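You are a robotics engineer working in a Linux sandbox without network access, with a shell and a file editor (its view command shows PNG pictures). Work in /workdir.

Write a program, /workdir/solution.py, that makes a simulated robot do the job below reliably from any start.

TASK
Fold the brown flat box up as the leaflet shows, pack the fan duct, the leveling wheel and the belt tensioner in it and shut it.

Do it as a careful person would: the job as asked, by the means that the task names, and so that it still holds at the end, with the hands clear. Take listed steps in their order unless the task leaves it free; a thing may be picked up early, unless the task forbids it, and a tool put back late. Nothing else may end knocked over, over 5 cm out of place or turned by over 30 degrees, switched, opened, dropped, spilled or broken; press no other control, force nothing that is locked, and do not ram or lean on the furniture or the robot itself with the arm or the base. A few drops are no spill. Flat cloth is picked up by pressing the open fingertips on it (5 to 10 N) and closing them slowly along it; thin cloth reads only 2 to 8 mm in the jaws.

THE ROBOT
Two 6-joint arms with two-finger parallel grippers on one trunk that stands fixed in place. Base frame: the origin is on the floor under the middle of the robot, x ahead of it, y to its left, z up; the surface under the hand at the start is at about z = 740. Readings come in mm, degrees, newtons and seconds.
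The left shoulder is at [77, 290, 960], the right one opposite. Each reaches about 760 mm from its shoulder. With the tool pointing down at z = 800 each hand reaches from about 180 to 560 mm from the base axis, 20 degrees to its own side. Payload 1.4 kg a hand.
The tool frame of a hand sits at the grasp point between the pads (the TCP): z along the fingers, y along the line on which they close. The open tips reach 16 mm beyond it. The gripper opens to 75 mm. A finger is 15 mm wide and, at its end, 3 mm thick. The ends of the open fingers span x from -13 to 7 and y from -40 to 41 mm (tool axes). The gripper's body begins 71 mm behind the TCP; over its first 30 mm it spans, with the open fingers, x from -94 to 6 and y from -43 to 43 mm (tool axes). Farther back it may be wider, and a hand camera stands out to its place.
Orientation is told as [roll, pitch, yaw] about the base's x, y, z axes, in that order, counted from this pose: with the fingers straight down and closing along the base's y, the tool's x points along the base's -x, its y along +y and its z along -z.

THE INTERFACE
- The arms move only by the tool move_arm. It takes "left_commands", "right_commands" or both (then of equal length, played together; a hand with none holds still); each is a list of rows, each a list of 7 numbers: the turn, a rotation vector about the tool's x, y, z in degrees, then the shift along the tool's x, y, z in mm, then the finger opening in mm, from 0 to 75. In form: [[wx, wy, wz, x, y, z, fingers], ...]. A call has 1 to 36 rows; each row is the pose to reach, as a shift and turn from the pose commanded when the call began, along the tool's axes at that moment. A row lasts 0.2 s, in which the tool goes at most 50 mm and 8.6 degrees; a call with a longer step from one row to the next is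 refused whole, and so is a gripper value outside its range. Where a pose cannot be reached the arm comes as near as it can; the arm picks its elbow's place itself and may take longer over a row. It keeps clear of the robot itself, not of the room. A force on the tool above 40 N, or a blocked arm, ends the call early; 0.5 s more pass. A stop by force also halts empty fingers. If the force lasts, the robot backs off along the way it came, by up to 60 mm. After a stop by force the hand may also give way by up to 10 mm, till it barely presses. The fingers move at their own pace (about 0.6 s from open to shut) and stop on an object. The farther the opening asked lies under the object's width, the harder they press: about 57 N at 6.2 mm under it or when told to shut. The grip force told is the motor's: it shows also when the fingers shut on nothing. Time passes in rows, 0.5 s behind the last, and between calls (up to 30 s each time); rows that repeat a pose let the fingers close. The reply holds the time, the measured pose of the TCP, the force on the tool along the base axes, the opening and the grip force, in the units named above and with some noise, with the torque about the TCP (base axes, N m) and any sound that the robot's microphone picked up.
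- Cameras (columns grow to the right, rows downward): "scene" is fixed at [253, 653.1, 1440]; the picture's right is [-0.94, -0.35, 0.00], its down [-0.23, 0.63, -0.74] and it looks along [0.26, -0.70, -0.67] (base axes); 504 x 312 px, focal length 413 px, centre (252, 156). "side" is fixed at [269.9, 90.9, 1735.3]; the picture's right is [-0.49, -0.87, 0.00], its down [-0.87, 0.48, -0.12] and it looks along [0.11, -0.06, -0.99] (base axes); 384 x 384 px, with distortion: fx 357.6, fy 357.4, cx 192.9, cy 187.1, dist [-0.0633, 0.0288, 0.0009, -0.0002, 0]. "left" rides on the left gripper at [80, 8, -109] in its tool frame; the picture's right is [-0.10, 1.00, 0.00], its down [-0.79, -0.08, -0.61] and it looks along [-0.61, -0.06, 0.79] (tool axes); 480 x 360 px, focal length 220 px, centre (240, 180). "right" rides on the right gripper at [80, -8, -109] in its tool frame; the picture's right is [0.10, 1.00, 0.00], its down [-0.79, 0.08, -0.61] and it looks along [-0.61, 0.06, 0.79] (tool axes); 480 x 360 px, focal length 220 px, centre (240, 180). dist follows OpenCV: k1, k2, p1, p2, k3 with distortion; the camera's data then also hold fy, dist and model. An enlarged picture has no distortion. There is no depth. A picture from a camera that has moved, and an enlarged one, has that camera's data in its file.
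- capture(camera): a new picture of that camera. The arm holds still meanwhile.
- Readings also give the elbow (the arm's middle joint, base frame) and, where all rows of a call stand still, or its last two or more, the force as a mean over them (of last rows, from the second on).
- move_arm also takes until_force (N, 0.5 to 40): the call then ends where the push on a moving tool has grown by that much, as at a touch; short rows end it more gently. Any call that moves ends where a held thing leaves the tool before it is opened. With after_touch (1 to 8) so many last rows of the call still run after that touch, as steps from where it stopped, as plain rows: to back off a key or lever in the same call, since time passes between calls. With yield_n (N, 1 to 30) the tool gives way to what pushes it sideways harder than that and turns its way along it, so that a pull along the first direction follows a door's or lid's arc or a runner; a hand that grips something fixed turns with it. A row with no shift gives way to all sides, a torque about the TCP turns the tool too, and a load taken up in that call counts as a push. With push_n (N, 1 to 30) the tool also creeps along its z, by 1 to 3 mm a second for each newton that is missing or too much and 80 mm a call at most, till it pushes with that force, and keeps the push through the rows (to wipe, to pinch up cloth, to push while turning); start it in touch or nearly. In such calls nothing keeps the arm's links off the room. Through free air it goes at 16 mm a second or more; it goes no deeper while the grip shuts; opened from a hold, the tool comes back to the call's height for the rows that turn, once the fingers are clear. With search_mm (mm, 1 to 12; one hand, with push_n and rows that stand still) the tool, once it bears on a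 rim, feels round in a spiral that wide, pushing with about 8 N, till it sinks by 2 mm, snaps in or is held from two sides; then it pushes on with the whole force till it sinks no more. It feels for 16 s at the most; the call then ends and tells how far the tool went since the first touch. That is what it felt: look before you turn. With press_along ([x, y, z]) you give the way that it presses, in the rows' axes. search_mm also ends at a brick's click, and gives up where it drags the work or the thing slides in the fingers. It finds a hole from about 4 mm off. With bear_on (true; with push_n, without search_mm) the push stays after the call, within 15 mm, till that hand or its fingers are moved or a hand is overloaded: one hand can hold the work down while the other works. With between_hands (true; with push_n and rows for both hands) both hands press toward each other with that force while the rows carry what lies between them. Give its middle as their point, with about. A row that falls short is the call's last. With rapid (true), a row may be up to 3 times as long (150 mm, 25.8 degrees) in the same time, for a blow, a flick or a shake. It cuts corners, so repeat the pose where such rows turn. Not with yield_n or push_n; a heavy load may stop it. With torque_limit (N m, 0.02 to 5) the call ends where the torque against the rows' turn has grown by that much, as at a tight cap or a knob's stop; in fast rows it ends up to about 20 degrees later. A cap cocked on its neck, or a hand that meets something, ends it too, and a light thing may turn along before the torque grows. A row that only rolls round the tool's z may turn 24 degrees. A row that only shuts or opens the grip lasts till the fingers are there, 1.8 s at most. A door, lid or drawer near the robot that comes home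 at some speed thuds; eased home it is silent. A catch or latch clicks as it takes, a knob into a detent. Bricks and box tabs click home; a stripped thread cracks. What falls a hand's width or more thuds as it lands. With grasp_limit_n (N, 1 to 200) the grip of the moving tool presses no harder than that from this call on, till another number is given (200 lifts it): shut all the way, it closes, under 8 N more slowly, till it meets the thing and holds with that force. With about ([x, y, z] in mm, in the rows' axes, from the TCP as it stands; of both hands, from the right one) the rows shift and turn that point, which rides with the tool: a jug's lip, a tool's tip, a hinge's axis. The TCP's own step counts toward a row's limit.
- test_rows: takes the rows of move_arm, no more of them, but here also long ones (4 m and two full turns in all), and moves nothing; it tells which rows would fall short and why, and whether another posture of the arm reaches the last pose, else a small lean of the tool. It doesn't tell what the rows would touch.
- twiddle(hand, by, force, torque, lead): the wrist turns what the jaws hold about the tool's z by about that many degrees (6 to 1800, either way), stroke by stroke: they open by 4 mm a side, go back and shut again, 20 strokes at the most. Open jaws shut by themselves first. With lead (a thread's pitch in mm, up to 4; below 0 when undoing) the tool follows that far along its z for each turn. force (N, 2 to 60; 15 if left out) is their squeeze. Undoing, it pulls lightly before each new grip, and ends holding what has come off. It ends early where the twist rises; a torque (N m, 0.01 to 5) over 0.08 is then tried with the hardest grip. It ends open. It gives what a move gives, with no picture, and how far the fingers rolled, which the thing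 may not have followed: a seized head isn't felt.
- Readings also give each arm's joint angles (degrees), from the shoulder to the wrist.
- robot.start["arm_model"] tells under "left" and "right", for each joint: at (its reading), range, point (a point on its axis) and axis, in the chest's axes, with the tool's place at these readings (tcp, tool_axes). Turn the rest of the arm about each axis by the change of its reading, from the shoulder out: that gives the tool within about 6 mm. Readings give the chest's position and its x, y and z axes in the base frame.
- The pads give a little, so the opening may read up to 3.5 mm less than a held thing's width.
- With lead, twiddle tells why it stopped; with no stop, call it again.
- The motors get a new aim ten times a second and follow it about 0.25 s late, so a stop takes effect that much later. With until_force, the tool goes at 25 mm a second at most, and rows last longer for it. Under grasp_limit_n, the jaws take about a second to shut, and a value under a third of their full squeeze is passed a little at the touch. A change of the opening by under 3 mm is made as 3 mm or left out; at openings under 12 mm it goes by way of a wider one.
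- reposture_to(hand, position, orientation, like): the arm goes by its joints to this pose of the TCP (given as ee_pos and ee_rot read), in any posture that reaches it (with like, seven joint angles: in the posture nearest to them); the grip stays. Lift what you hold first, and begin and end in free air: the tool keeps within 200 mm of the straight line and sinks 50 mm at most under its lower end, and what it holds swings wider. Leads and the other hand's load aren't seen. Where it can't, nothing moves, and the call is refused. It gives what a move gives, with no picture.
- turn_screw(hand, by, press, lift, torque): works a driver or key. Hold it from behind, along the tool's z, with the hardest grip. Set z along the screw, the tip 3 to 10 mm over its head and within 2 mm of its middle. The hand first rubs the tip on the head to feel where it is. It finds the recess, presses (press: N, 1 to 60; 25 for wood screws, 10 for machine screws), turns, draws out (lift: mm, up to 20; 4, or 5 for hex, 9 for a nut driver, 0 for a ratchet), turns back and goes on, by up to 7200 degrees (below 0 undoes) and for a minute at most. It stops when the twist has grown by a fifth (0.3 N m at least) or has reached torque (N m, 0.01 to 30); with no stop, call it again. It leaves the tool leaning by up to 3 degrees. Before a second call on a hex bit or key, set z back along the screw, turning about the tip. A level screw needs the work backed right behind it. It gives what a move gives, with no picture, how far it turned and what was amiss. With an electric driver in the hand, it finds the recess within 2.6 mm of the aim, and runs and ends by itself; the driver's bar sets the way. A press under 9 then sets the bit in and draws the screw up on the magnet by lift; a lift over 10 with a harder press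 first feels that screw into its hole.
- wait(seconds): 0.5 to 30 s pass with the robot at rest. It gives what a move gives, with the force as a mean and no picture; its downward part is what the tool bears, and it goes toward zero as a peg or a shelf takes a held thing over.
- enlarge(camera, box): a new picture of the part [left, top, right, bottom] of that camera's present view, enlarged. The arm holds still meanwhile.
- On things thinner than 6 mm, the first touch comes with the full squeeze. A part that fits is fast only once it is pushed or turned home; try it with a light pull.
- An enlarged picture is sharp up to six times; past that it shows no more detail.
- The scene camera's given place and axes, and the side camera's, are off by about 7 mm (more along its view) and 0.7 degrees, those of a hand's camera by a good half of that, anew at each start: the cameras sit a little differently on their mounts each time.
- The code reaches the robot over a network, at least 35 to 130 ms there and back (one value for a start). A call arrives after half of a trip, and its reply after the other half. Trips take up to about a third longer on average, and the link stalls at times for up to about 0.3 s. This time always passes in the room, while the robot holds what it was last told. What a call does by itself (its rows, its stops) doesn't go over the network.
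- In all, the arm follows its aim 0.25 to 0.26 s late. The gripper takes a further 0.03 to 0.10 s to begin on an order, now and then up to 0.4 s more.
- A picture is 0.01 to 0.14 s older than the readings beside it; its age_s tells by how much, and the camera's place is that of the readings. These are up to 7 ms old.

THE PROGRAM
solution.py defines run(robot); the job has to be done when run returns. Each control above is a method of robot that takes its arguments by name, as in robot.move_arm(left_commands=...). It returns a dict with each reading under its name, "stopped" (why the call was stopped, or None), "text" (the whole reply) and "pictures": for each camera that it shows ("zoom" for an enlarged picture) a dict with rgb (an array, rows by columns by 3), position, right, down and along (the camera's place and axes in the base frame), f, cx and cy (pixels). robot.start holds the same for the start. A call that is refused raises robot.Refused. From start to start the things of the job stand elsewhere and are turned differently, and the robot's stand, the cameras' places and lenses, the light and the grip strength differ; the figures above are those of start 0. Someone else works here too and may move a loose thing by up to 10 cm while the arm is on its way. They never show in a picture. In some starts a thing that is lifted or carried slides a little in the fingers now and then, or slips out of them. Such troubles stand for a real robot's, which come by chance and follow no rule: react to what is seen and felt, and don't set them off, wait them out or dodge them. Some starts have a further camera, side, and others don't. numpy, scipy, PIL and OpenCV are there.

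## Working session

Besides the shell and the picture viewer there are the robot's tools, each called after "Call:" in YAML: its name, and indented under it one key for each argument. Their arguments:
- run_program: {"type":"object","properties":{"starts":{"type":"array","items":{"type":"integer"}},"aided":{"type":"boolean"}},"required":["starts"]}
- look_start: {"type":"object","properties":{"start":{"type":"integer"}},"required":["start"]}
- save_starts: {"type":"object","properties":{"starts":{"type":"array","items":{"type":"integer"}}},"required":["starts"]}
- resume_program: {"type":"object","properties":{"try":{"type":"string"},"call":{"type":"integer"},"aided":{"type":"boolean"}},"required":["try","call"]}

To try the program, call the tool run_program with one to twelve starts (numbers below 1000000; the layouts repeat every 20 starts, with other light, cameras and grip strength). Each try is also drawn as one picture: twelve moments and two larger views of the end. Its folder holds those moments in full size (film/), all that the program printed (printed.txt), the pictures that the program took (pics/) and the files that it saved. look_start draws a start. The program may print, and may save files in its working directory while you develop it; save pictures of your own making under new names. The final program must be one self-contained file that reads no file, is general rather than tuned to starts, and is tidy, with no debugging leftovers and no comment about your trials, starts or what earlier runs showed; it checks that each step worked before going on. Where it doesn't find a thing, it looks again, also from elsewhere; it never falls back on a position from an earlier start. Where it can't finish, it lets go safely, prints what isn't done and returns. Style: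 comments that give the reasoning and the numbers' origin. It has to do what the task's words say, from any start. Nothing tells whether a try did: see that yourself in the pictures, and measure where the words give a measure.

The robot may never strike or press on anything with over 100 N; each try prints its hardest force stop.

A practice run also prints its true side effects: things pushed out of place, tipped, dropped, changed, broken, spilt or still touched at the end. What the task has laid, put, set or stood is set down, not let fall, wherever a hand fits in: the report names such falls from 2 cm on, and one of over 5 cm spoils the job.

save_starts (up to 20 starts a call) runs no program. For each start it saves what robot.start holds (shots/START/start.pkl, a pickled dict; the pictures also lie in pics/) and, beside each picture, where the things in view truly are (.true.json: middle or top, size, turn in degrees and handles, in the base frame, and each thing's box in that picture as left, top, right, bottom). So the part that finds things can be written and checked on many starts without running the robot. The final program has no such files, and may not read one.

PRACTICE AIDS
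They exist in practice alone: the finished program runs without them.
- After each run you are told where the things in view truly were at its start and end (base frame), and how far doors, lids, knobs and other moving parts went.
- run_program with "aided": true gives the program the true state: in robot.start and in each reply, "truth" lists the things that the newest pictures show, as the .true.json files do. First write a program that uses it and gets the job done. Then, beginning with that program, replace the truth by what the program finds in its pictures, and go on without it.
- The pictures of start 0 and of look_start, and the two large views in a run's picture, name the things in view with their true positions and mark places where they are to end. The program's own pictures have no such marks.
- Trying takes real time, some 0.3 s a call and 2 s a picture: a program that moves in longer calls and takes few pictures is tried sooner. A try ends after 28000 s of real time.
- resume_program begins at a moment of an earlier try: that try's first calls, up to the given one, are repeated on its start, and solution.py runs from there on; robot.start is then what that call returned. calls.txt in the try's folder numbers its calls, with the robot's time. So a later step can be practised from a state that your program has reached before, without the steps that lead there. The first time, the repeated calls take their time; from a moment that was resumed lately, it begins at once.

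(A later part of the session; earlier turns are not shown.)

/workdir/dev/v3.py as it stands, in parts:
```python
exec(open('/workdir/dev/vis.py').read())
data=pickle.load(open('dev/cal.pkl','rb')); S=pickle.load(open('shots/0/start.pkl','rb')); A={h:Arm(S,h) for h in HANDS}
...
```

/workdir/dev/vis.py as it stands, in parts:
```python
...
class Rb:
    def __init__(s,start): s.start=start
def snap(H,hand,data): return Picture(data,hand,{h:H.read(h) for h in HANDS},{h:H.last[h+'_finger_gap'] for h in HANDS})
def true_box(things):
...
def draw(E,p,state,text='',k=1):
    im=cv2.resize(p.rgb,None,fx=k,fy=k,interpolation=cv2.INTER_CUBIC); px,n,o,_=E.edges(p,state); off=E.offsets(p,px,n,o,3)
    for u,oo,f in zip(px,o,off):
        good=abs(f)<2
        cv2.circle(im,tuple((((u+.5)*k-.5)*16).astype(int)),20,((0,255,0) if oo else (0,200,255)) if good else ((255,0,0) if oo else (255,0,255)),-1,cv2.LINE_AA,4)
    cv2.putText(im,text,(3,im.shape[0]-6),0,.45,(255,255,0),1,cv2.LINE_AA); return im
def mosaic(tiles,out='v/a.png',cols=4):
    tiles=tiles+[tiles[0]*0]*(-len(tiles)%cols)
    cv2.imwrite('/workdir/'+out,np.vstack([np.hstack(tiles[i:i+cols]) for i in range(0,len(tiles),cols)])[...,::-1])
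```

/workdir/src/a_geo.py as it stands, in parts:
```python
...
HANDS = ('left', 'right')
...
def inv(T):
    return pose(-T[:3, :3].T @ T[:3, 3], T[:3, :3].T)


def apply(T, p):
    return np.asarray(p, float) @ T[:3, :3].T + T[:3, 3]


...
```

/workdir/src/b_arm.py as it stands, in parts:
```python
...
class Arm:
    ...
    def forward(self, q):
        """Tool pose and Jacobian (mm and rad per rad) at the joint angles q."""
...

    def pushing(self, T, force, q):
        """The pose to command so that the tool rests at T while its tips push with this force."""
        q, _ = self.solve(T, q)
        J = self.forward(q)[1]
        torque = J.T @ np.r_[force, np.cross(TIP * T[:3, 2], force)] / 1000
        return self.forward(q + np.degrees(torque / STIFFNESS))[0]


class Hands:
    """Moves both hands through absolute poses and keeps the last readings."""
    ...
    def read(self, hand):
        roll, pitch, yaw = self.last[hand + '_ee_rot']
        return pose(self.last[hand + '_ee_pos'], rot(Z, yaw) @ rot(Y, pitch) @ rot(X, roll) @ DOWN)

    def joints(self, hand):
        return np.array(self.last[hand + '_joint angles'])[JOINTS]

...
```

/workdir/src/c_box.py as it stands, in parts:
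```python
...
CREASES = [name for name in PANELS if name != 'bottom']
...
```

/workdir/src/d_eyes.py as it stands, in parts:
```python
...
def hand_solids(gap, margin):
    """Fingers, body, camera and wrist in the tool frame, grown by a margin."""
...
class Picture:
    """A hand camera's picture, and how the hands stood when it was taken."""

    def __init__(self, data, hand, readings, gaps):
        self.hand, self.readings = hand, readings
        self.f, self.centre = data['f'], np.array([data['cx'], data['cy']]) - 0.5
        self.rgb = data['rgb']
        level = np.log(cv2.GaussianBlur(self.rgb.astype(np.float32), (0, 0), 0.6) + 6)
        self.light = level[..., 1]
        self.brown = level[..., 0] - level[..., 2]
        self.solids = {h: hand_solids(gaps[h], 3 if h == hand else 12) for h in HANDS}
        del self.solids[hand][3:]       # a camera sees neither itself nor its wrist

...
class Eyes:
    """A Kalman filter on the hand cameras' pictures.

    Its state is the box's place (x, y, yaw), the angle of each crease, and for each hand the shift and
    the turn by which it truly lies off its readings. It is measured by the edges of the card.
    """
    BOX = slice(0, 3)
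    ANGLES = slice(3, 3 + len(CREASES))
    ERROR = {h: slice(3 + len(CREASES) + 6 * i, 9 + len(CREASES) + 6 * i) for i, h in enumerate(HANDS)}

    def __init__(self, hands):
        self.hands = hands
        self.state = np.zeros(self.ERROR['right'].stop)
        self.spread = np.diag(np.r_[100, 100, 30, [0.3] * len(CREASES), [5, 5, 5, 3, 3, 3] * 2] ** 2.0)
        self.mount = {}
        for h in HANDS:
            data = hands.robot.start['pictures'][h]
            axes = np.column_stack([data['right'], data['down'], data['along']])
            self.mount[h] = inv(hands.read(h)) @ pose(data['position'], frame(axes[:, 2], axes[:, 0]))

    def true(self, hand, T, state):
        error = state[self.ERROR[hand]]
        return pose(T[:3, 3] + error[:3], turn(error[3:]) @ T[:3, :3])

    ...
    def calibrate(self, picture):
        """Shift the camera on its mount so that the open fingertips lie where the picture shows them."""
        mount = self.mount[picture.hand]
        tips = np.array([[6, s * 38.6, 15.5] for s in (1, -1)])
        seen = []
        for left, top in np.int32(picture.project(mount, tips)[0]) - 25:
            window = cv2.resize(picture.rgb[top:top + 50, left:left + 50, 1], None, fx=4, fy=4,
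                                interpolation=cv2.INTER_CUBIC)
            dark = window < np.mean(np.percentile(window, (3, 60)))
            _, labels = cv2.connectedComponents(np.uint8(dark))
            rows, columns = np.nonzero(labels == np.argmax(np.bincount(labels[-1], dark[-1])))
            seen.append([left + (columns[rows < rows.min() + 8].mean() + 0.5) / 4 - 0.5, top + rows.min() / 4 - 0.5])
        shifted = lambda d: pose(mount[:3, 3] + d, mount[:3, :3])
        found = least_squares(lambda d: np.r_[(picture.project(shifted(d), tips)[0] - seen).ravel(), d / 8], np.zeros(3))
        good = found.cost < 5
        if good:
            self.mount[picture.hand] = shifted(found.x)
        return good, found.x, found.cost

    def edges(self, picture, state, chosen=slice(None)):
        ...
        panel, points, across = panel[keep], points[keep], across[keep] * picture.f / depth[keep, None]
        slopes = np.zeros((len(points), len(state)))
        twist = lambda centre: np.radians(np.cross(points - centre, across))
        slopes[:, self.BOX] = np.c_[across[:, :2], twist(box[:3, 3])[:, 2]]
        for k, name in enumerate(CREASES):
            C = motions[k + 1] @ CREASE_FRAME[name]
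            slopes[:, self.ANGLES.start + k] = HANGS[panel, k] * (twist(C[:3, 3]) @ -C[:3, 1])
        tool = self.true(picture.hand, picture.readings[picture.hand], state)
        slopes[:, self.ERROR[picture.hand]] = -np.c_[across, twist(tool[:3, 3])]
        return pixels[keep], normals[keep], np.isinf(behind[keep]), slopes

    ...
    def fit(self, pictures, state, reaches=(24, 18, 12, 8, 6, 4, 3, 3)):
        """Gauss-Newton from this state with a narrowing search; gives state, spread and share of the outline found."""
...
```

```bash
cd /workdir; python3 - <<'EOF'
s=open('src/d_eyes.py').read()
s=s.replace("[[6, s * 38.6, 15.5] for s in (1, -1)]","[[6, s * 39.4, 15.5] for s in (1, -1)]")
s=s.replace("""    def __init__(self, data, hand, readings, gaps):
        self.hand, self.readings = hand, readings
""","""    def __init__(self, data, hand, hands):
        self.hand = hand
        self.readings = {h: (hands.read(h), hands.arm[h].sway(hands.joints(h))) for h in HANDS}
""")
s=s.replace("hand_solids(gaps[h], 3","hand_solids(hands.last[h + '_finger_gap'], 3")
s=s.replace("slice(3 + len(CREASES) + 6 * i, 9 + len(CREASES) + 6 * i)","slice(3 + len(CREASES) + 9 * i, 12 + len(CREASES) + 9 * i)")
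s=s.replace("""        self.spread = np.diag(np.r_[100, 100, 30, [0.3] * len(CREASES), [5, 5, 5, 3, 3, 3] * 2] ** 2.0)
        self.mount = {}
        for h in HANDS:
""","""        self.spread = np.diag(np.r_[100, 100, 30, [0.3] * len(CREASES), [1, 1, 1.5, 4, 3, 3, 10, 8, 5] * 2] ** 2.0)
        self.mount = {}
        for h in HANDS:
            # Where the hands start, the offsets of the joints all but cancel at the TCP (to some 4 mm).
            own, shift = (self.ERROR[h],) * 2, hands.arm[h].sway(hands.joints(h))[:3]
            self.spread[own] = np.linalg.inv(np.linalg.inv(self.spread[own]) + shift.T @ shift / 4 ** 2)
""")
s=s.replace("""    def true(self, hand, T, state):
        error = state[self.ERROR[hand]]
""","""    def true(self, hand, reading, state):
        T, sway = reading
        error = sway @ state[self.ERROR[hand]]
""")
s=s.replace("-np.c_[across, twist(tool[:3, 3])]","-np.c_[across, twist(tool[:3, 3])] @ picture.readings[picture.hand][1]")
open('src/d_eyes.py','w').write(s)
s=open('src/b_arm.py').read()
s=s.replace("""    def pushing(self""","""    def sway(self, q):
        \"\"\"Shift (mm) and turn (degrees) of the tool for each degree of each joint and each mm of the arm's foot.\"\"\"
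        J = self.forward(q)[1]
        return np.c_[np.r_[np.radians(J[:3]), J[3:]], np.eye(6, 3)]

    def pushing(self""")
open('src/b_arm.py','w').write(s)
s=open('dev/vis.py').read()
s=s.replace("Picture(data,hand,{h:H.read(h) for h in HANDS},{h:H.last[h+'_finger_gap'] for h in HANDS})","Picture(data,hand,H)")
s+='''
def err(E,p,x): return p.readings[p.hand][1]@x[E.ERROR[p.hand]]
def calibrated(s):
    L=pickle.load(open(f'/workdir/runs/049_start{s}/log.pkl','rb')); S=L['start']; H=Hands(Rb(S)); E=Eyes(H); pics=[]
    for e in L['log']:
        if e['call']=='capture':
            h=e['kw']['camera']; H.last=e['last']; pics.append(snap(H,h,e['reply']['pictures'][h])); pics[-1].gap=H.last[h+'_finger_gap']
    H.last=S
    for h in HANDS:
        for p in [p for p in pics if p.hand==h and p.gap>74]+[snap(H,h,S['pictures'][h])]:
            if E.calibrate(p)[0]: break
        else: print('no cal',h)
    E.state[:3]=true_box(S['truth']); E.spread[:3,:3]=np.diag([.1,.1,.01])
    return E,H,pics
def drift(E,mm=1.0,deg=0.2):
    for h in HANDS: E.spread[E.ERROR[h],E.ERROR[h]]+=np.diag([0,0,0]+[deg**2]*3+[mm**2]*3)
'''
open('dev/vis.py','w').write(s)
EOF
cat > dev/v4.py <<'EOF'
exec(open('/workdir/dev/vis.py').read())
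tiles=[]
for s in (0,1,3,5,6,15):
    E,H,pics=calibrated(s); o=''
    for p in pics:
        if s in (3,5) and p.hand=='right' and p.gap>74: tiles.append(p.rgb)
        drift(E); e0=err(E,p,E.state); x,P,n=E.fit([p],E.state,(30,30,24,18,12,8,6,4,3,3)); E.state,E.spread=x,P
        e=err(E,p,x); z=apply(E.true(p.hand,p.readings[p.hand],x),[0,0,16])[2]-740
        o+=' %s%.0f/%.1f'%(p.hand[0],np.linalg.norm((e-e0)[:3]),np.linalg.norm((e-e0)[3:]))+('(z%.1f)'%z if z<12 else '')
    print(s,o); print('   ',x[E.ERROR['left']],x[E.ERROR['right']])
mosaic(tiles,cols=2)
EOF
python3 dev/v4.py; python3 - <<'EOF'
import pickle
for r in ('024','029','030','033','034','035','044','048'):
    L=pickle.load(open(f'/workdir/runs/{r}_start0/log.pkl','rb')); print(r,len(L),[(e['n'],e['kw']['camera'][0]) for e in L if e['call']=='capture'])
EOF
```

```text
0  l6/3.4 l0/0.4 l2/0.4 l4/0.5 l2/0.5 l2/0.4 l1/0.2 l1/0.3 l5/0.3(z4.0) l4/0.5 r4/3.7 r2/0.3 r1/0.1 r1/0.2 r8/0.7(z2.0) r7/1.0
    [-0.7 -0.5  1.4  2.  -0.7  0.6 14.6 -1.1  0.2] [ 0.1 -0.9  0.8  0.3  1.3 -3.5  0.6  4.  -4. ]
1  l6/4.3 l1/0.2 l2/0.5 l4/0.6 l2/0.3 l1/0.2 l2/0.5 l1/0.3 l4/0.5(z4.2) l4/0.5 r15/8.3 r14/1.2 r2/0.2 r1/0.2 r5/0.4(z-2.2) r3/0.7
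    [-0.7 -0.2  0.2  3.6 -0.1  1.9 15.1 -0.5 -2.3] [ -0.3  -0.3   0.6  -6.3   2.4  -4.1 -28.4   6.5  -0.2]
no cal right
3  l3/2.5 l1/0.3 l1/0.0 l3/0.3 l3/0.6 l2/0.3 l1/0.3 l1/0.2 l4/0.4(z4.2) l4/0.5 r3/1.4 r9/1.4 r2/0.4 r4/0.3 r0/0.0(z-5.5) r2/0.3
    [-0.6 -0.5  0.6  1.2 -0.7  1.3  7.2  0.9  0.2] [-1.1  0.3 -0.9  1.6 -1.8 -0.3 -1.1 -0.7 -7.1]
no cal right
5  l2/2.5 l1/0.4 l1/0.5 l3/0.4 l2/0.5 l2/0.2 l1/0.2 l1/0.2 l4/0.4(z3.7) l4/0.5 r12/3.4 r7/1.1 r2/0.2 r3/0.2 r8/0.7(z6.1) r7/1.0
    [-0.3 -0.4  0.8  0.  -0.3 -3.1  4.  -1.8  1.5] [ -1.2  -0.3  -1.7  -0.8  -2.1   0.1 -17.3  -3.7  -5.9]
6  l4/3.6 l1/0.3 l2/0.5 l3/0.1 l2/0.3 l2/0.3 l1/0.2 l1/0.3 l5/0.5(z3.9) l5/0.6 r4/4.9 r4/0.7 r1/0.0 r1/0.1 r5/0.4(z-2.7) r4/0.6
    [ 0.2 -0.7  0.9  0.5  3.4  0.9  3.9 -5.6  0.3] [ -0.3  -0.8  -0.1  -0.9   1.2  -3.5 -10.9   3.4  -6.9]
15  l5/4.1 l1/0.2 l2/0.5 l4/0.3 l2/0.3 l2/0.1 l1/0.1 l1/0.2 l3/0.5(z4.3) l3/0.5 r4/2.4 r1/0.6 r2/0.1 r0/0.2 r7/0.5(z-2.6) r5/0.7
    [ -0.2  -1.    1.2  -3.7   1.    1.6 -12.1  -0.3   1.7] [ 0.3 -0.9 -0.   2.   2.1  1.3  2.6  1.8 -6.7]
024 108 [(34, 'l'), (35, 'r'), (46, 'l'), (47, 'r'), (53, 'l'), (54, 'r'), (63, 'l'), (72, 'l'), (76, 'l'), (77, 'r'), (86, 'r'), (95, 'r'), (99, 'l'), (100, 'r'), (111, 'l'), (112, 'r'), (126, 'r'), (130, 'l'), (131, 'r')]
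029 52 [(132, 'l'), (133, 'r'), (138, 'r'), (140, 'r'), (142, 'r'), (144, 'l'), (145, 'r'), (151, 's'), (153, 's'), (155, 's'), (157, 's'), (160, 's'), (163, 'l'), (164, 'r')]
030 20 [(154, 's'), (157, 'l'), (158, 'r')]
033 44 [(154, 's'), (156, 'l'), (157, 'r'), (161, 'l'), (168, 'r'), (172, 'r'), (177, 'r'), (183, 'r'), (187, 'r')]
034 22 [(183, 'r'), (187, 'r'), (192, 'r'), (198, 'l')]
035 41 [(202, 'l'), (209, 'l'), (210, 'r'), (215, 'l'), (219, 'l'), (222, 'l'), (225, 'l'), (228, 'l'), (231, 'l'), (234, 'l'), (238, 'l'), (239, 'r')]
044 42 [(220, 'l'), (221, 'r'), (227, 'r'), (230, 'r'), (237, 'r'), (240, 'r'), (244, 'r'), (247, 'r'), (250, 'r'), (253, 'r'), (256, 'r')]
048 48 [(227, 'r'), (230, 'r'), (237, 'r'), (240, 'r'), (243, 'r'), (246, 'r'), (249, 'r'), (252, 'r'), (255, 'r'), (258, 'r'), (262, 'l'), (263, 'r'), (266, 'r'), (269, 'r')]Traceback (most recent call last):
  File "/workdir/dev/v4.py", line 11, in <module>
    mosaic(tiles,cols=2)
    ~~~~~~^^^^^^^^^^^^^^
  File "<string>", line 26, in mosaic
IndexError: list index out of range
```

View /workdir/v/a.png

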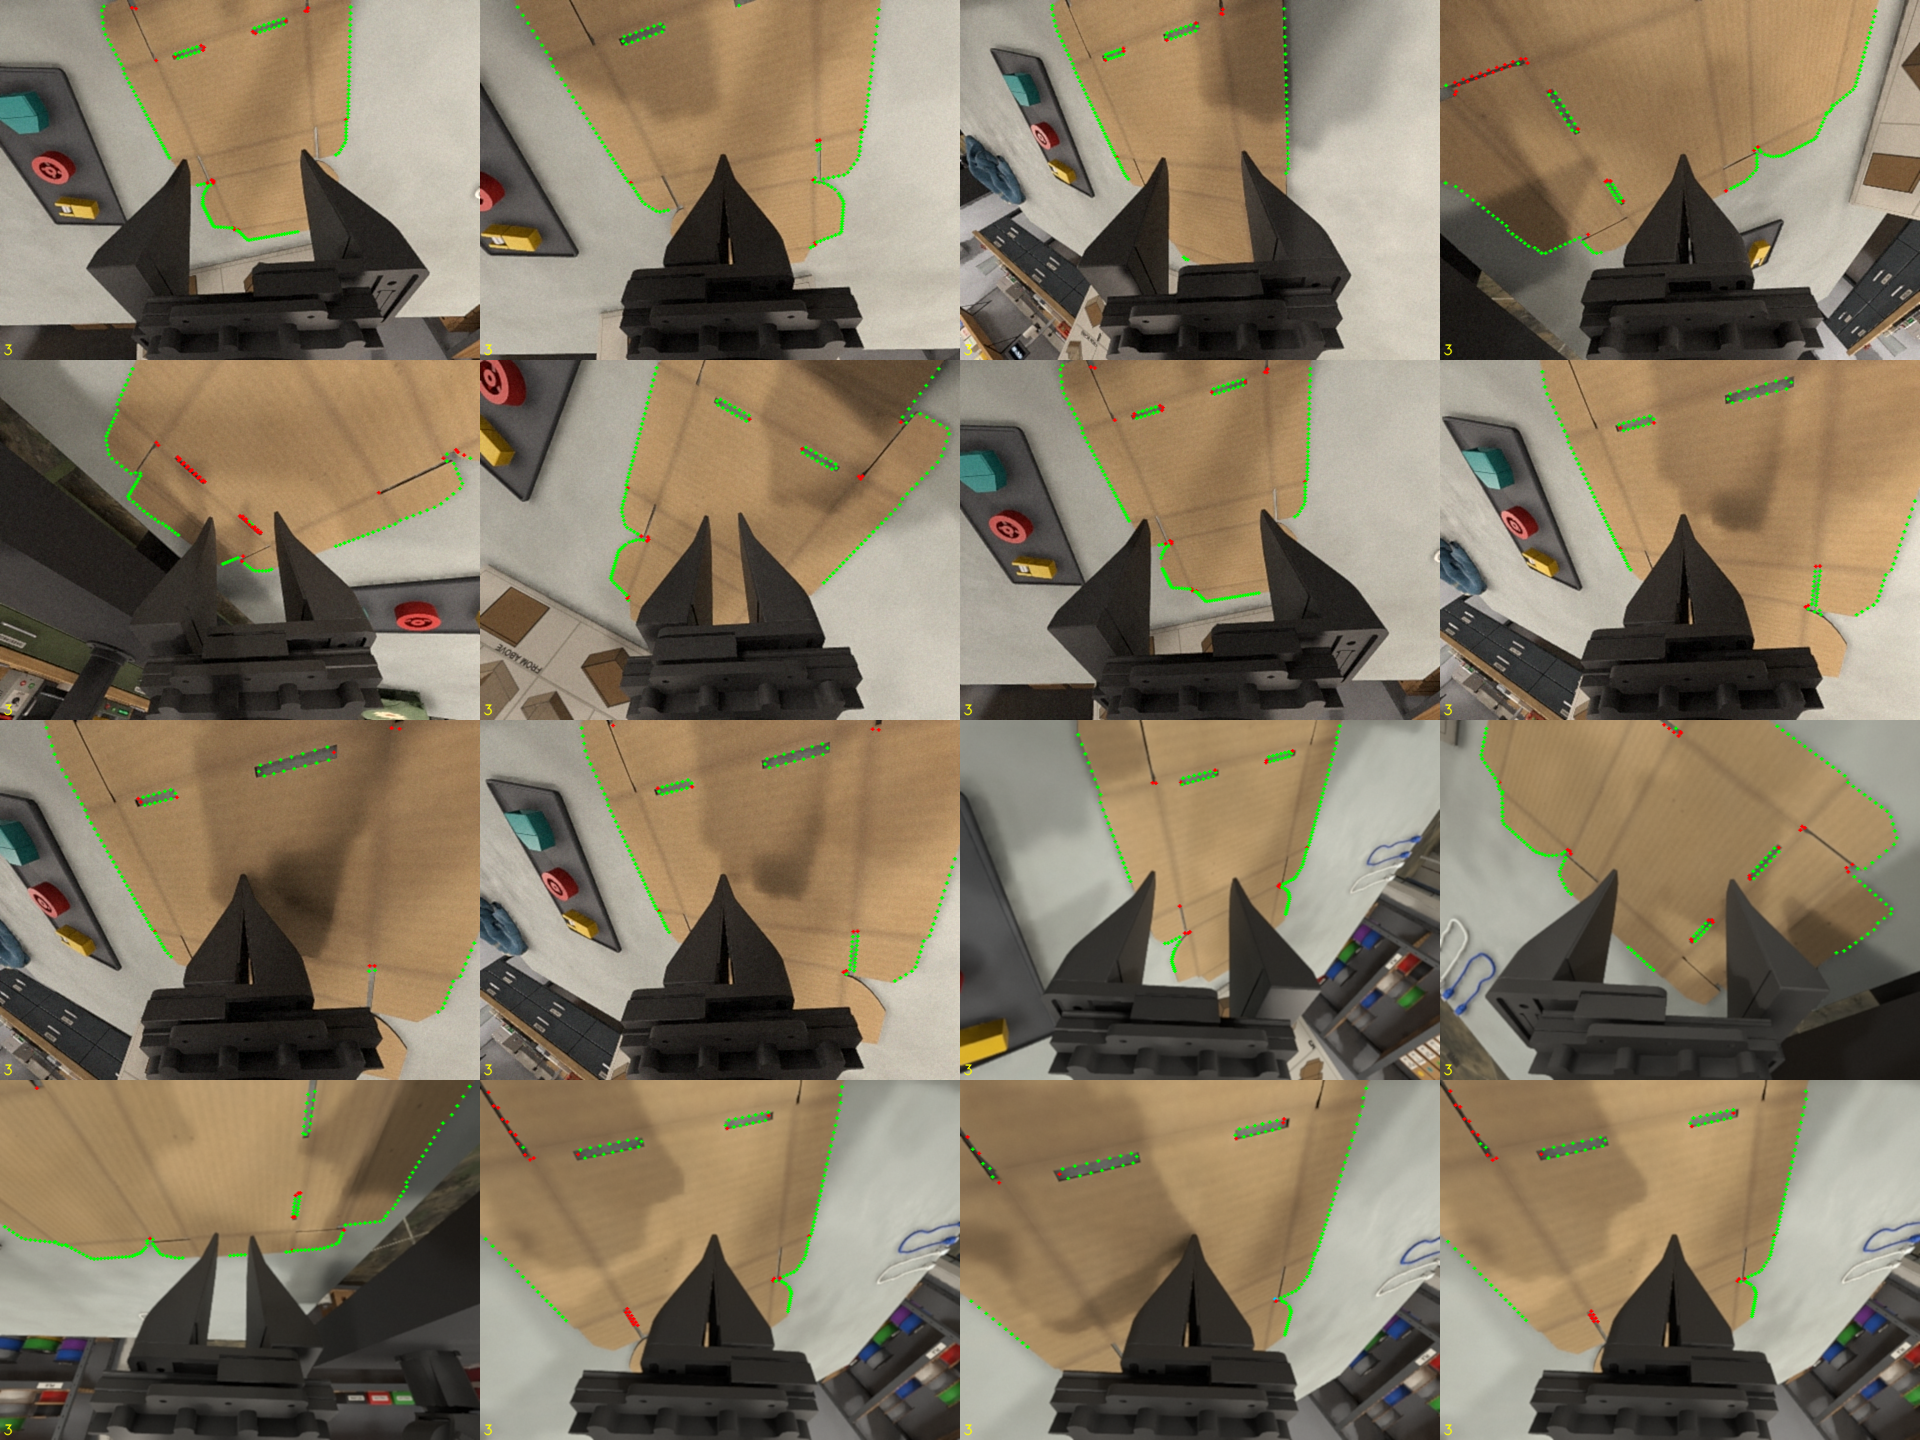

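```bash
cd /workdir; cat > dev/v5.py <<'EOF'
exec(open('/workdir/dev/vis.py').read())
for s in (0,1,3,5,6,15):
    L=pickle.load(open(f'runs/049_start{s}/log.pkl','rb')); S=L['start']; H=Hands(Rb(S)); E=Eyes(H); m0=dict(E.mount); o=''
    for e in L['log']:
        if e['call']=='capture':
            h=e['kw']['camera']; H.last=e['last']; d=e['reply']['pictures'][h]
            o+=' %.1f'%np.linalg.norm((H.read(h)@m0[h])[:3,3]-d['position'])
            if h=='right' and 60<H.last['right_finger_gap']: o+='[g%.1f]'%H.last['right_finger_gap']
    E,H,pics=calibrated(s)
    for p in pics:
        drift(E,4,.6); x,P,n=E.fit([p],E.state,(30,30,24,18,12,8,6,4,3,3)); E.state,E.spread=x,P
        z=apply(E.true(p.hand,p.readings[p.hand],x),[0,0,16])[2]-740
        o+=' (z%.1f)'%z if z<12 else ''
    print(s,o,E.mount['right'][:3,3]-m0['right'][:3,3])
print(d['position'],d['along'])
EOF
python3 dev/v5.py
```

```text
0  0.4 0.3 0.6 0.5 0.9 0.6 0.9 0.6 0.5 0.6 0.5 0.4[g75.0] 0.6 0.3 0.5 0.5 (z4.7) (z3.9) [ 1.7  1.7 -2.3]
1  0.6 0.5 0.6 0.2 1.1 0.6 0.5 1.4 0.5 0.2 0.2 1.0[g74.2] 0.8 0.1 2.1 0.3 (z4.3) (z2.6) [ 2.5  4.6 -1.6]
no cal right
3  0.3 0.7 0.4 0.8 1.3 0.6 0.4 0.3 0.2 0.3 0.4 1.3[g72.9] 0.7 0.6 0.4 0.3 (z4.6) (z3.0) [0. 0. 0.]
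no cal right
5  0.2 0.3 0.5 1.0 0.6 0.3 0.3 0.2 0.2 0.8 0.2 0.6[g73.1] 0.9 0.4 1.1 0.1 (z4.2) (z8.2) [0. 0. 0.]
6  0.3 0.1 0.4 0.5 0.8 0.5 0.5 0.2 0.6 0.5 0.7 0.7[g72.9] 0.5 0.3 0.4 0.4 (z4.2) (z4.2) [-1.4  1.3  2.5]
15  0.7 0.6 0.8 0.4 0.9 0.5 0.7 0.3 0.5 0.7 0.6 0.4[g75.0] 1.2 0.3 1.0 0.6 (z4.3) (z3.7) [2.6 0.  0.6]
[239.1  51.  889.4] [ 0.6  0.4 -0.7]
```

```bash
cd /workdir; python3 - <<'EOF'
s=open('src/d_eyes.py').read()
open('src/d_eyes.py','w').write(s)
EOF
cat > dev/v6.py <<'EOF'
exec(open('/workdir/dev/vis.py').read())
SH=dict(zip(CREASES,'FW WT IW BW LID LF LS LFE LBE LW RS RFE RBE RW'.split()))
E,H,pics=calibrated(0)
for p in pics:
    drift(E,2,.4); E.state,E.spread,n=E.fit([p],E.state,(30,30,24,18,12,8,6,4,3,3))
rng=np.random.default_rng(0); ang={}; tiles=[]
for r,lo,hi in (('024',0,131),('029',132,146),('033',147,178),('034',179,199),('035',200,216),('044',217,222),('048',223,999)):
    L=pickle.load(open(f'/workdir/runs/{r}_start0/log.pkl','rb'))
    groups=[]
    for e in L:
        if not lo<=e['n']<=hi: continue
        if e['call'] in('capture','enlarge'):
            if groups and groups[-1][-1]['n']==e['n']-1: groups[-1].append(e)
            else: groups.append([e])
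    for g in groups:
        ps=[]; tilt=0
        for e in g:
            for t in e['reply'].get('truth') or []:
                if 'now' in t: ang[t['name'][15:]]=t['now']
                if t['name']=='brown flat box': box=true_box(e['reply']['truth']); tilt=t['tilt']
            h=e['kw']['camera']; H.last=e['last']
            if e['call']=='capture' and h in HANDS: ps.append(snap(H,h,e['reply']['pictures'][h]))
        if not ps or tilt>3: continue
        tr=np.r_[box,[ang.get(k,0) for k in CREASES]]
        sd=np.r_[5,5,2,[5 if abs(a)>3 else .5 for a in tr[3:]]]
        drift(E,2,.4); E.state[:17]=tr+sd*rng.normal(size=17); E.spread[:17]=0; E.spread[:,:17]=0; E.spread[:17,:17]=np.diag(sd**2)
        t=time.time(); x,P,n=E.fit(ps,E.state); t=time.time()-t; s=np.sqrt(np.diag(P))
        print(g[0]['n'],''.join(p.hand[0] for p in ps),'%d/%d'%n,x[:3]-tr[:3],' '.join('%s%.0f:%+.0f(%.0f)'%(SH[k],tr[3+i],x[3+i]-tr[3+i],s[3+i]) for i,k in enumerate(CREASES) if sd[3+i]>1 and s[3+i]<3.5),'%.2f'%t)
        tiles+=[draw(E,p,x,str(g[0]['n'])) for p in ps]
        E.spread[:3,:3]=np.eye(3)*.2; E.state[:3]=tr[:3]; E.state,E.spread,n=E.fit(ps,x,(4,3))
print(len(tiles)); mosaic(tiles[4:20]); mosaic(tiles[20:36],'v/b.png'); mosaic(tiles[36:],'v/c.png')
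EOF
python3 dev/v6.py
```

```text
34 lr 238/283 [ 0.8 -0.1  0. ] LS78:-4(1) RS18:-0(2) 0.07
46 lr 229/254 [ 0.5 -0.4  0.1] LS78:-1(2) RS84:-1(1) RFE-9:-0(2) RBE-9:-2(3) 0.07
53 lr 376/394 [-0.2  0.5 -0.2] LS78:-0(1) RS83:+4(1) RFE-9:+1(2) RBE-9:-1(2) 0.07
63 l 36/36 [-3.   1.   0.3] RBE153:+6(3) 0.02
72 l 36/42 [-1.9 -5.6  0. ] LS70:+3(3) RS73:-2(3) RBE86:-3(2) 0.03
76 lr 268/284 [ 1.3  1.8 -0. ] LS70:+1(1) LBE82:-0(3) RS73:-1(1) RFE-9:-5(3) RBE86:+1(1) 0.07
86 r 49/52 [ 1.  -1.3 -0.3]  0.03
95 r 51/60 [-0.3  3.2  1.4] LS70:-2(3) 0.03
99 lr 179/208 [2.3 0.7 0.3] LS70:+0(1) LFE79:-4(1) LBE82:+0(2) RS74:+1(2) RFE83:-1(2) RBE86:+1(2) 0.07
111 lr 217/247 [-1.  -0.3 -0.1] WT17:+2(3) LS70:+1(0) LFE79:-0(2) RS74:+2(2) RFE83:-6(2) 0.07
126 r 31/62 [3.8 0.7 0.4] FW90:+0(1) 0.03
130 lr 317/335 [ 0.4 -1.   0.3] FW90:-3(1) LS88:+0(1) LFE90:-3(1) LBE82:-2(2) RS88:+0(2) RFE90:-3(1) RBE86:-6(3) 0.07
132 lr 291/343 [ 0.7 -0.1  0.1] FW89:-2(1) LS88:+3(1) LBE82:+1(3) RS89:-2(3) RFE90:-4(1) 0.07
138 r 130/130 [-3.1  0.7 -0.1] FW89:-1(1) WT81:+6(3) LS89:+0(2) LFE90:-7(2) RS89:+0(1) RFE90:-6(1) 0.04
140 r 88/101 [-5.8 -2.6  0.2] FW89:-1(1) LS89:+8(3) LFE90:-2(2) RS89:+0(1) 0.04
142 r 120/133 [-0.1 -2.6  0.2] FW89:+1(1) WT86:+13(3) LS89:+3(2) RS89:-6(2) 0.04
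144 lr 363/370 [ 2.3  0.9 -0.1] FW89:+1(1) LS89:-1(1) LFE90:-6(1) LBE82:-2(3) RS89:+1(1) RFE90:-7(2) RBE86:-5(3) 0.08
156 lr 259/275 [ 1.7 -2.4 -0.5] FW89:-0(1) BW36:-0(1) LS89:-4(1) LBE84:+6(3) RS89:+3(2) RFE90:-9(1) RBE86:+1(2) 0.07
161 l 144/148 [ 0.6 -3.6 -0.5] FW89:+6(1) LS89:+2(3) LFE90:-4(3) LBE84:+0(2) RS89:+0(1) RBE86:-4(2) 0.03
168 r 225/255 [ 4.8  6.1 -0.6] FW89:+2(3) BW35:+2(1) LS89:+6(2) LBE84:+0(3) RS90:-1(3) 0.04
177 r 247/280 [-1.4  0.1  1.4] FW89:+4(3) BW39:-0(1) LF-4:+1(1) LS89:+1(2) LW91:-2(3) RS89:-1(2) 0.05
183 r 107/119 [-4.9  3.9  1.3] BW39:+0(1) LF-4:-3(2) RS91:+1(2) 0.03
187 r 115/165 [ 1.1 -4.5  0.6] BW39:-2(1) RS91:-7(2) 0.04
192 r 193/222 [-2.2 -3.   0.3] FW89:+2(3) BW38:-1(1) LF-5:+1(1) LS89:+1(2) LBE84:-7(3) LW91:+4(3) RS91:-5(2) 0.04
198 l 107/110 [-1.3  2.3  0.4] FW89:+3(2) LS89:+4(3) LBE84:-1(2) RBE87:-1(2) 0.03
202 l 315/346 [-3.1 -0.6 -0.5] FW89:+5(2) BW37:-0(1) LF-5:-7(2) LS89:-2(3) LW91:+7(3) RS91:-0(3) 0.05
209 lr 92/143 [0.7 5.7 0.2] FW89:+7(2) LS89:+2(2) RFE90:-4(1) 0.06
215 l 172/173 [ 1.7 -4.9 -1. ] BW33:+0(1) LF65:-0(1) LS89:+1(1) LW91:+0(1) RS91:+2(1) RBE87:+0(3) 0.04
220 lr 389/428 [-0.2 -0.  -0.2] FW89:+1(1) WT85:+2(3) BW33:+0(1) LF65:-0(1) LS89:+1(1) LFE90:-6(2) LBE83:-3(3) RS91:+2(1) RFE90:-4(2) RBE87:+0(3) 0.07
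227 r 104/106 [-1.1  3.4  0. ] FW89:-0(1) LS89:-6(3) LFE90:-4(1) RS91:+1(2) 0.03
230 r 85/88 [-2.  -2.8  0.2] FW89:-0(2) LS89:+0(3) RS91:+3(2) RFE90:+4(2) 0.03
237 r 59/104 [-0.3 -0.5  3.7] FW89:+3(3) BW91:+2(2) LID62:-0(2) LF67:+1(2) LS89:-8(2) 0.03
240 r 83/83 [-0.3  0.1 -0.3] FW89:+0(3) BW90:+0(3) LID61:-1(3) LF76:+2(1) 0.03
243 r 74/76 [-1.3  0.1  0.3] BW91:-1(3) LID59:+1(3) LF92:+0(1) 0.03
246 r 114/116 [-0.7  0.   0.2] FW89:-6(3) BW91:+1(3) LID60:-1(3) LF94:-1(1) 0.03
249 r 107/109 [ 0.4 -2.  -0.3] FW89:-1(3) BW88:+0(3) LID83:-1(3) LS89:-0(1) RS91:-5(2) 0.03
252 r 136/154 [ 0.8 -1.3 -0.5] FW89:-5(1) LS89:+2(3) LFE90:+6(3) 0.03
255 r 114/120 [ 0.1 -1.7 -0.5] FW89:+1(1) LS89:+4(2) RS91:-4(3) RFE90:-3(1) 0.03
258 r 113/120 [ 2.3 -0.6 -0.1] FW89:+1(1) LS89:-0(3) LFE90:+4(2) RS91:+2(3) RFE90:-3(1) 0.03
262 lr 231/236 [-3.2 -1.1  0.2] FW89:+0(1) BW87:+1(2) LS89:+1(3) LFE90:-4(1) LBE89:-4(2) RS91:+0(3) 0.07
266 r 118/120 [-1.2 -1.3  0.3] FW89:+1(1) LS89:+0(3) LFE90:-4(1) RS91:+5(2) RFE90:+7(3) 0.03
269 r 125/126 [ 1.5 -0.4 -0.3] FW89:+3(1) LS89:+1(2) LFE90:-3(1) RS91:+2(2) RFE90:-3(1) 0.03
55
```

View /workdir/v/b.png

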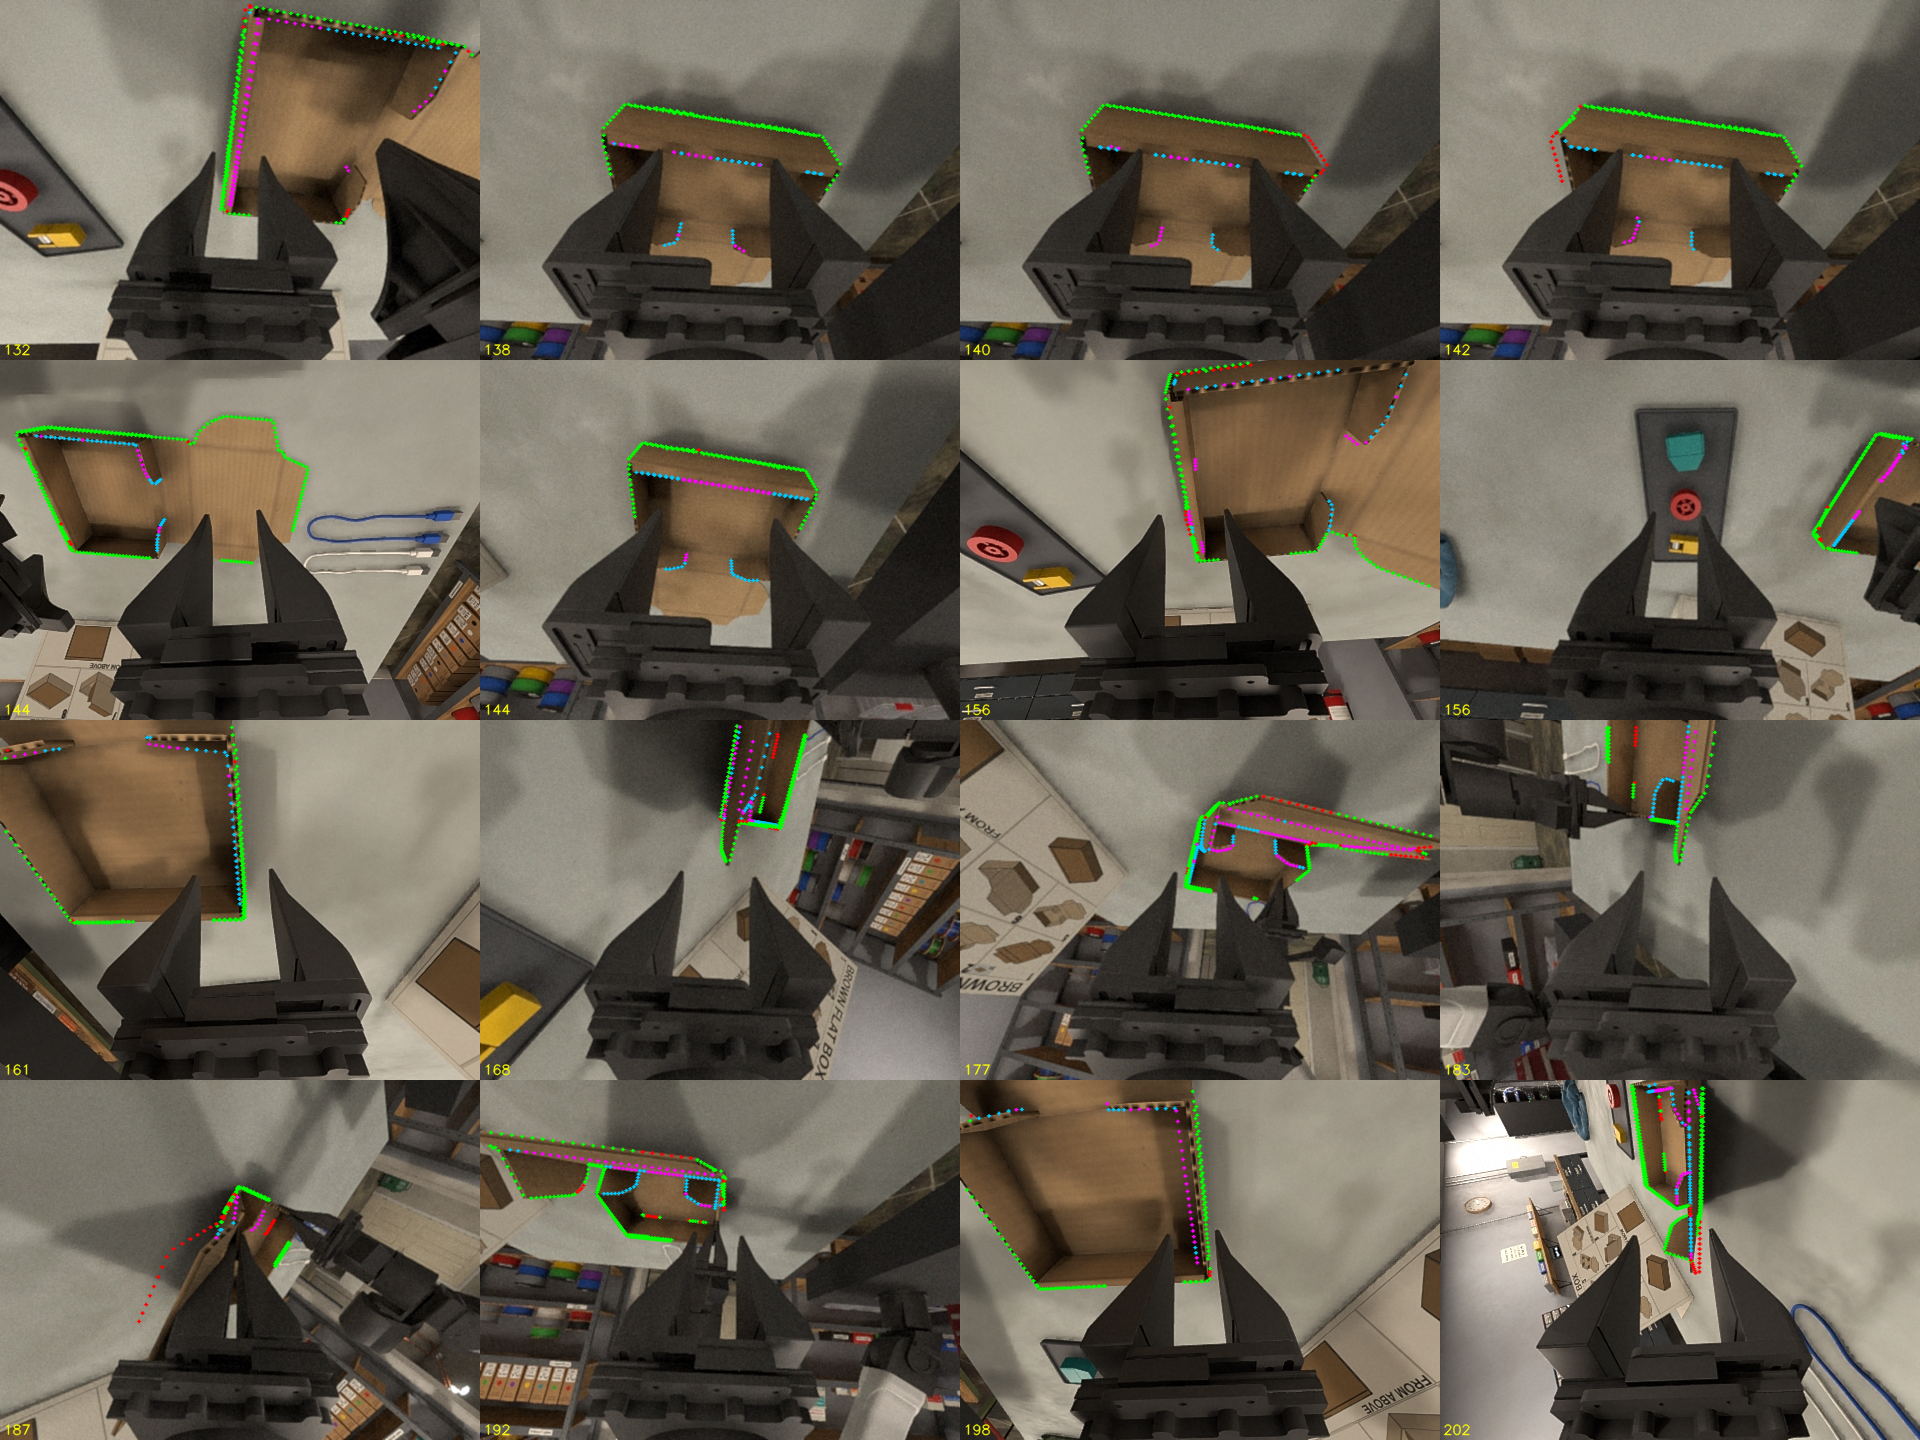

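```bash
cd /workdir; cat > dev/p0.py <<'EOF'
exec(open('/workdir/dev/vis.py').read())
import glob
c=[]
for f in glob.glob('shots/*/pics/000_right.true.json')+glob.glob('shots/*/pics/000_left.true.json'):
    for t in json.load(open(f))['things']:
        if t['name'] in('fan duct','leveling wheel','belt tensioner'):
            b=t['box']
            if min(b)>3 and b[2]<476: c.append((t['name'],(b[2]-b[0])*(b[3]-b[1]),f,b))
tiles=[]
for n in ('fan duct','leveling wheel','belt tensioner'):
    for _,_,f,b in sorted([x for x in c if x[0]==n],reverse=True)[:6]:
        im=pickle.load(open(f.split('/pics')[0]+'/start.pkl','rb'))['pictures']['left' if 'left' in f else 'right']['rgb']
        tiles.append(cv2.resize(cv2.getRectSubPix(im,(80,64),((b[0]+b[2])/2,(b[1]+b[3])/2)),None,fx=4,fy=4,interpolation=cv2.INTER_CUBIC))
mosaic(tiles,cols=6)
EOF
python3 dev/p0.py
```

```text
Traceback (most recent call last):
  File "/workdir/dev/p0.py", line 7, in <module>
    b=t['box']
      ~^^^^^^^
KeyError: 'box'
```

View /workdir/v/a.png

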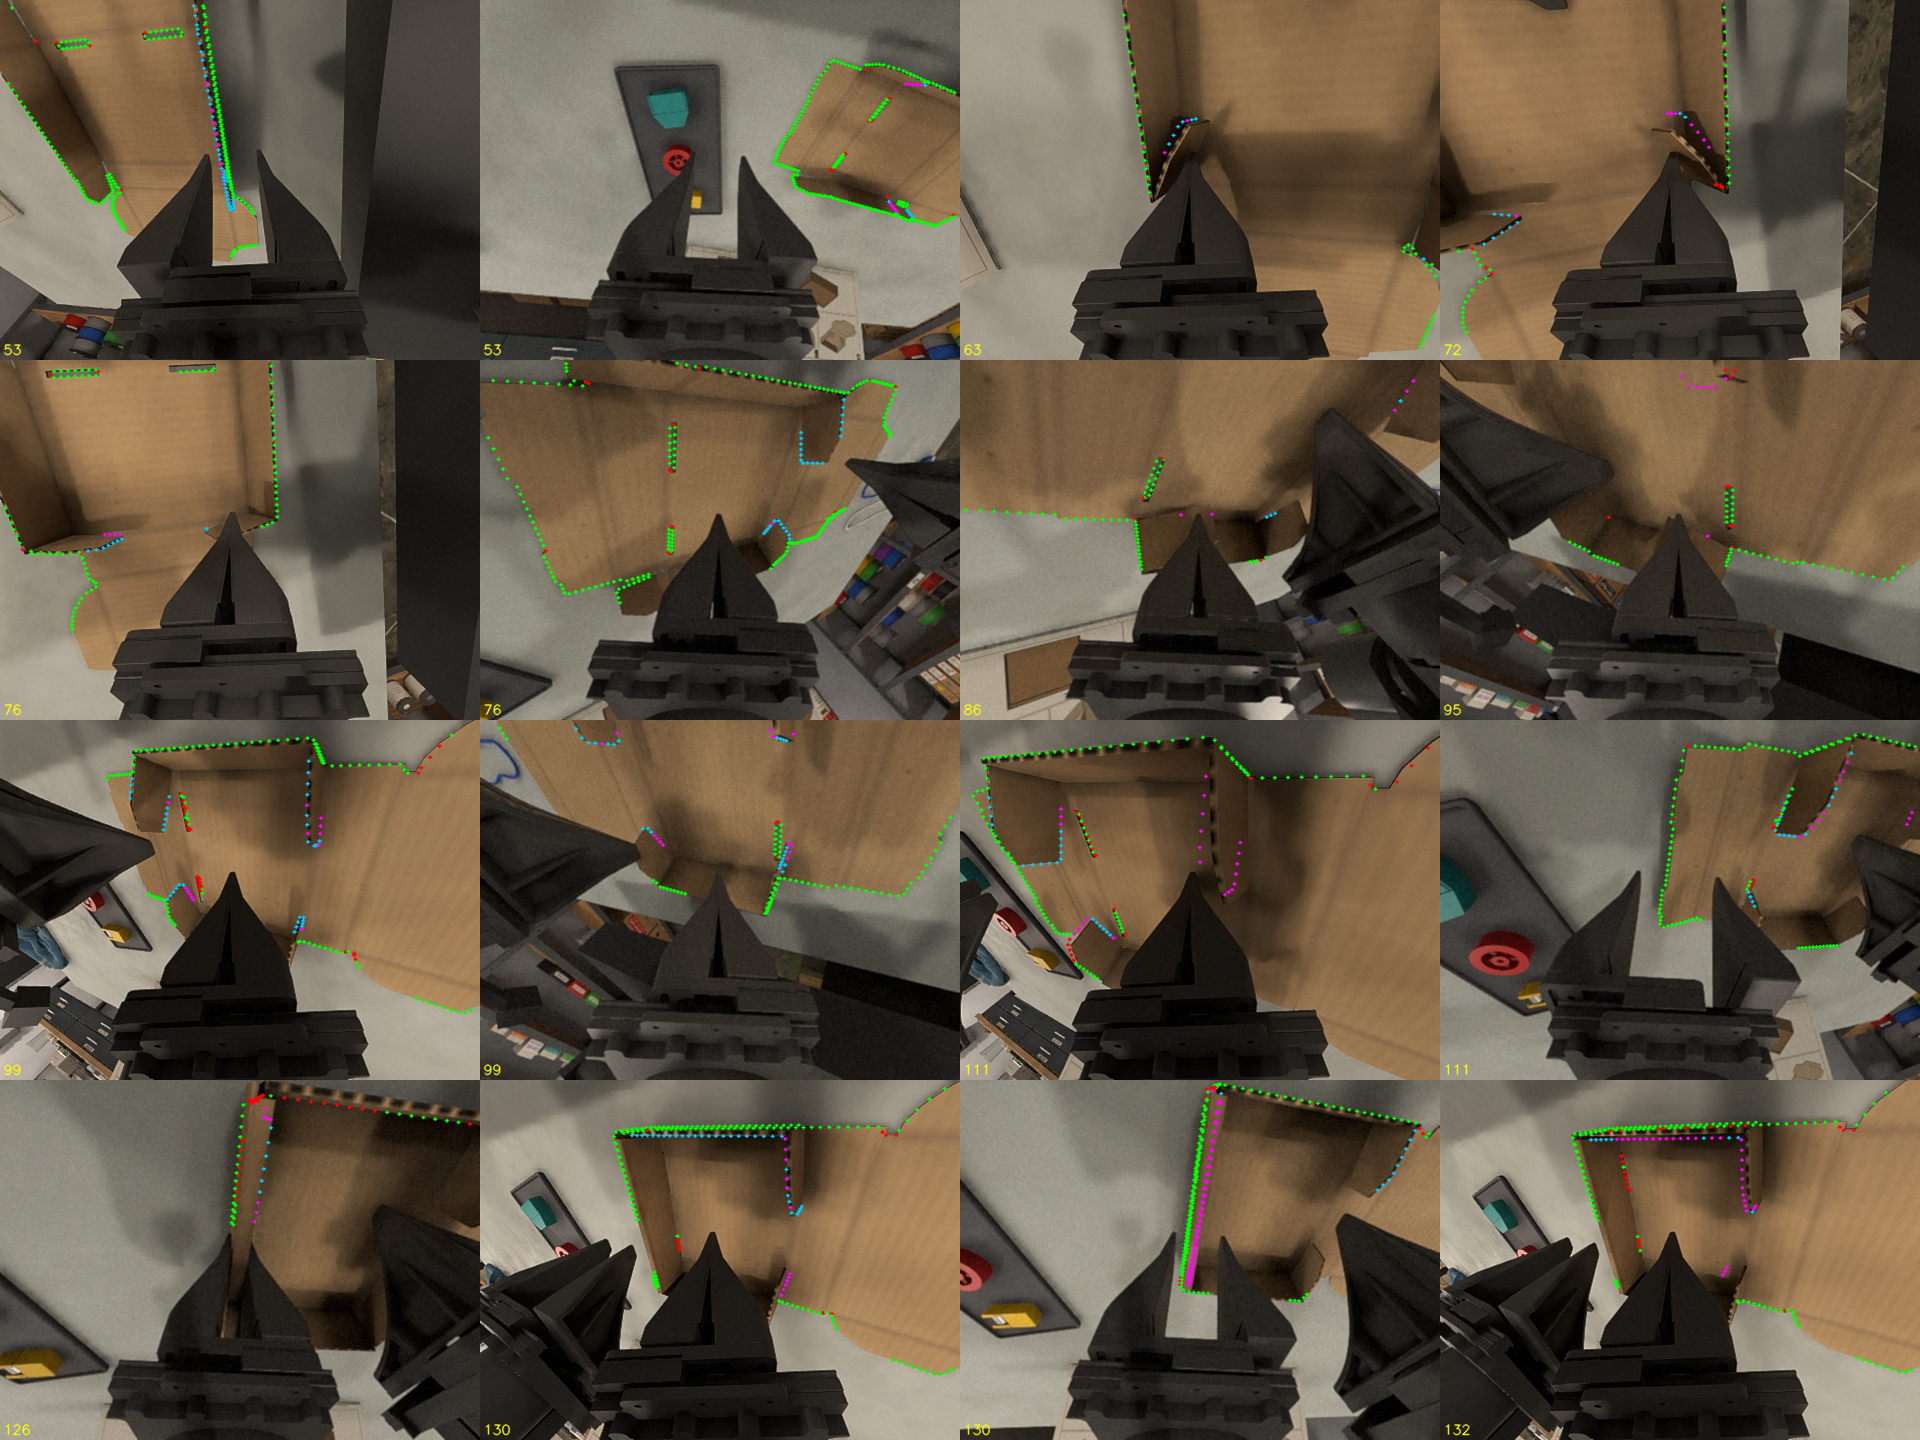

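```bash
cd /workdir; sed -i "s/'belt tensioner'):$/'belt tensioner') and 'box' in t:/;s/^for n in ('fan duct','leveling wheel','belt tensioner') and 'box' in t:/for n in ('fan duct','leveling wheel','belt tensioner'):/" dev/p0.py; python3 dev/p0.py
```

```text
(no output)
```

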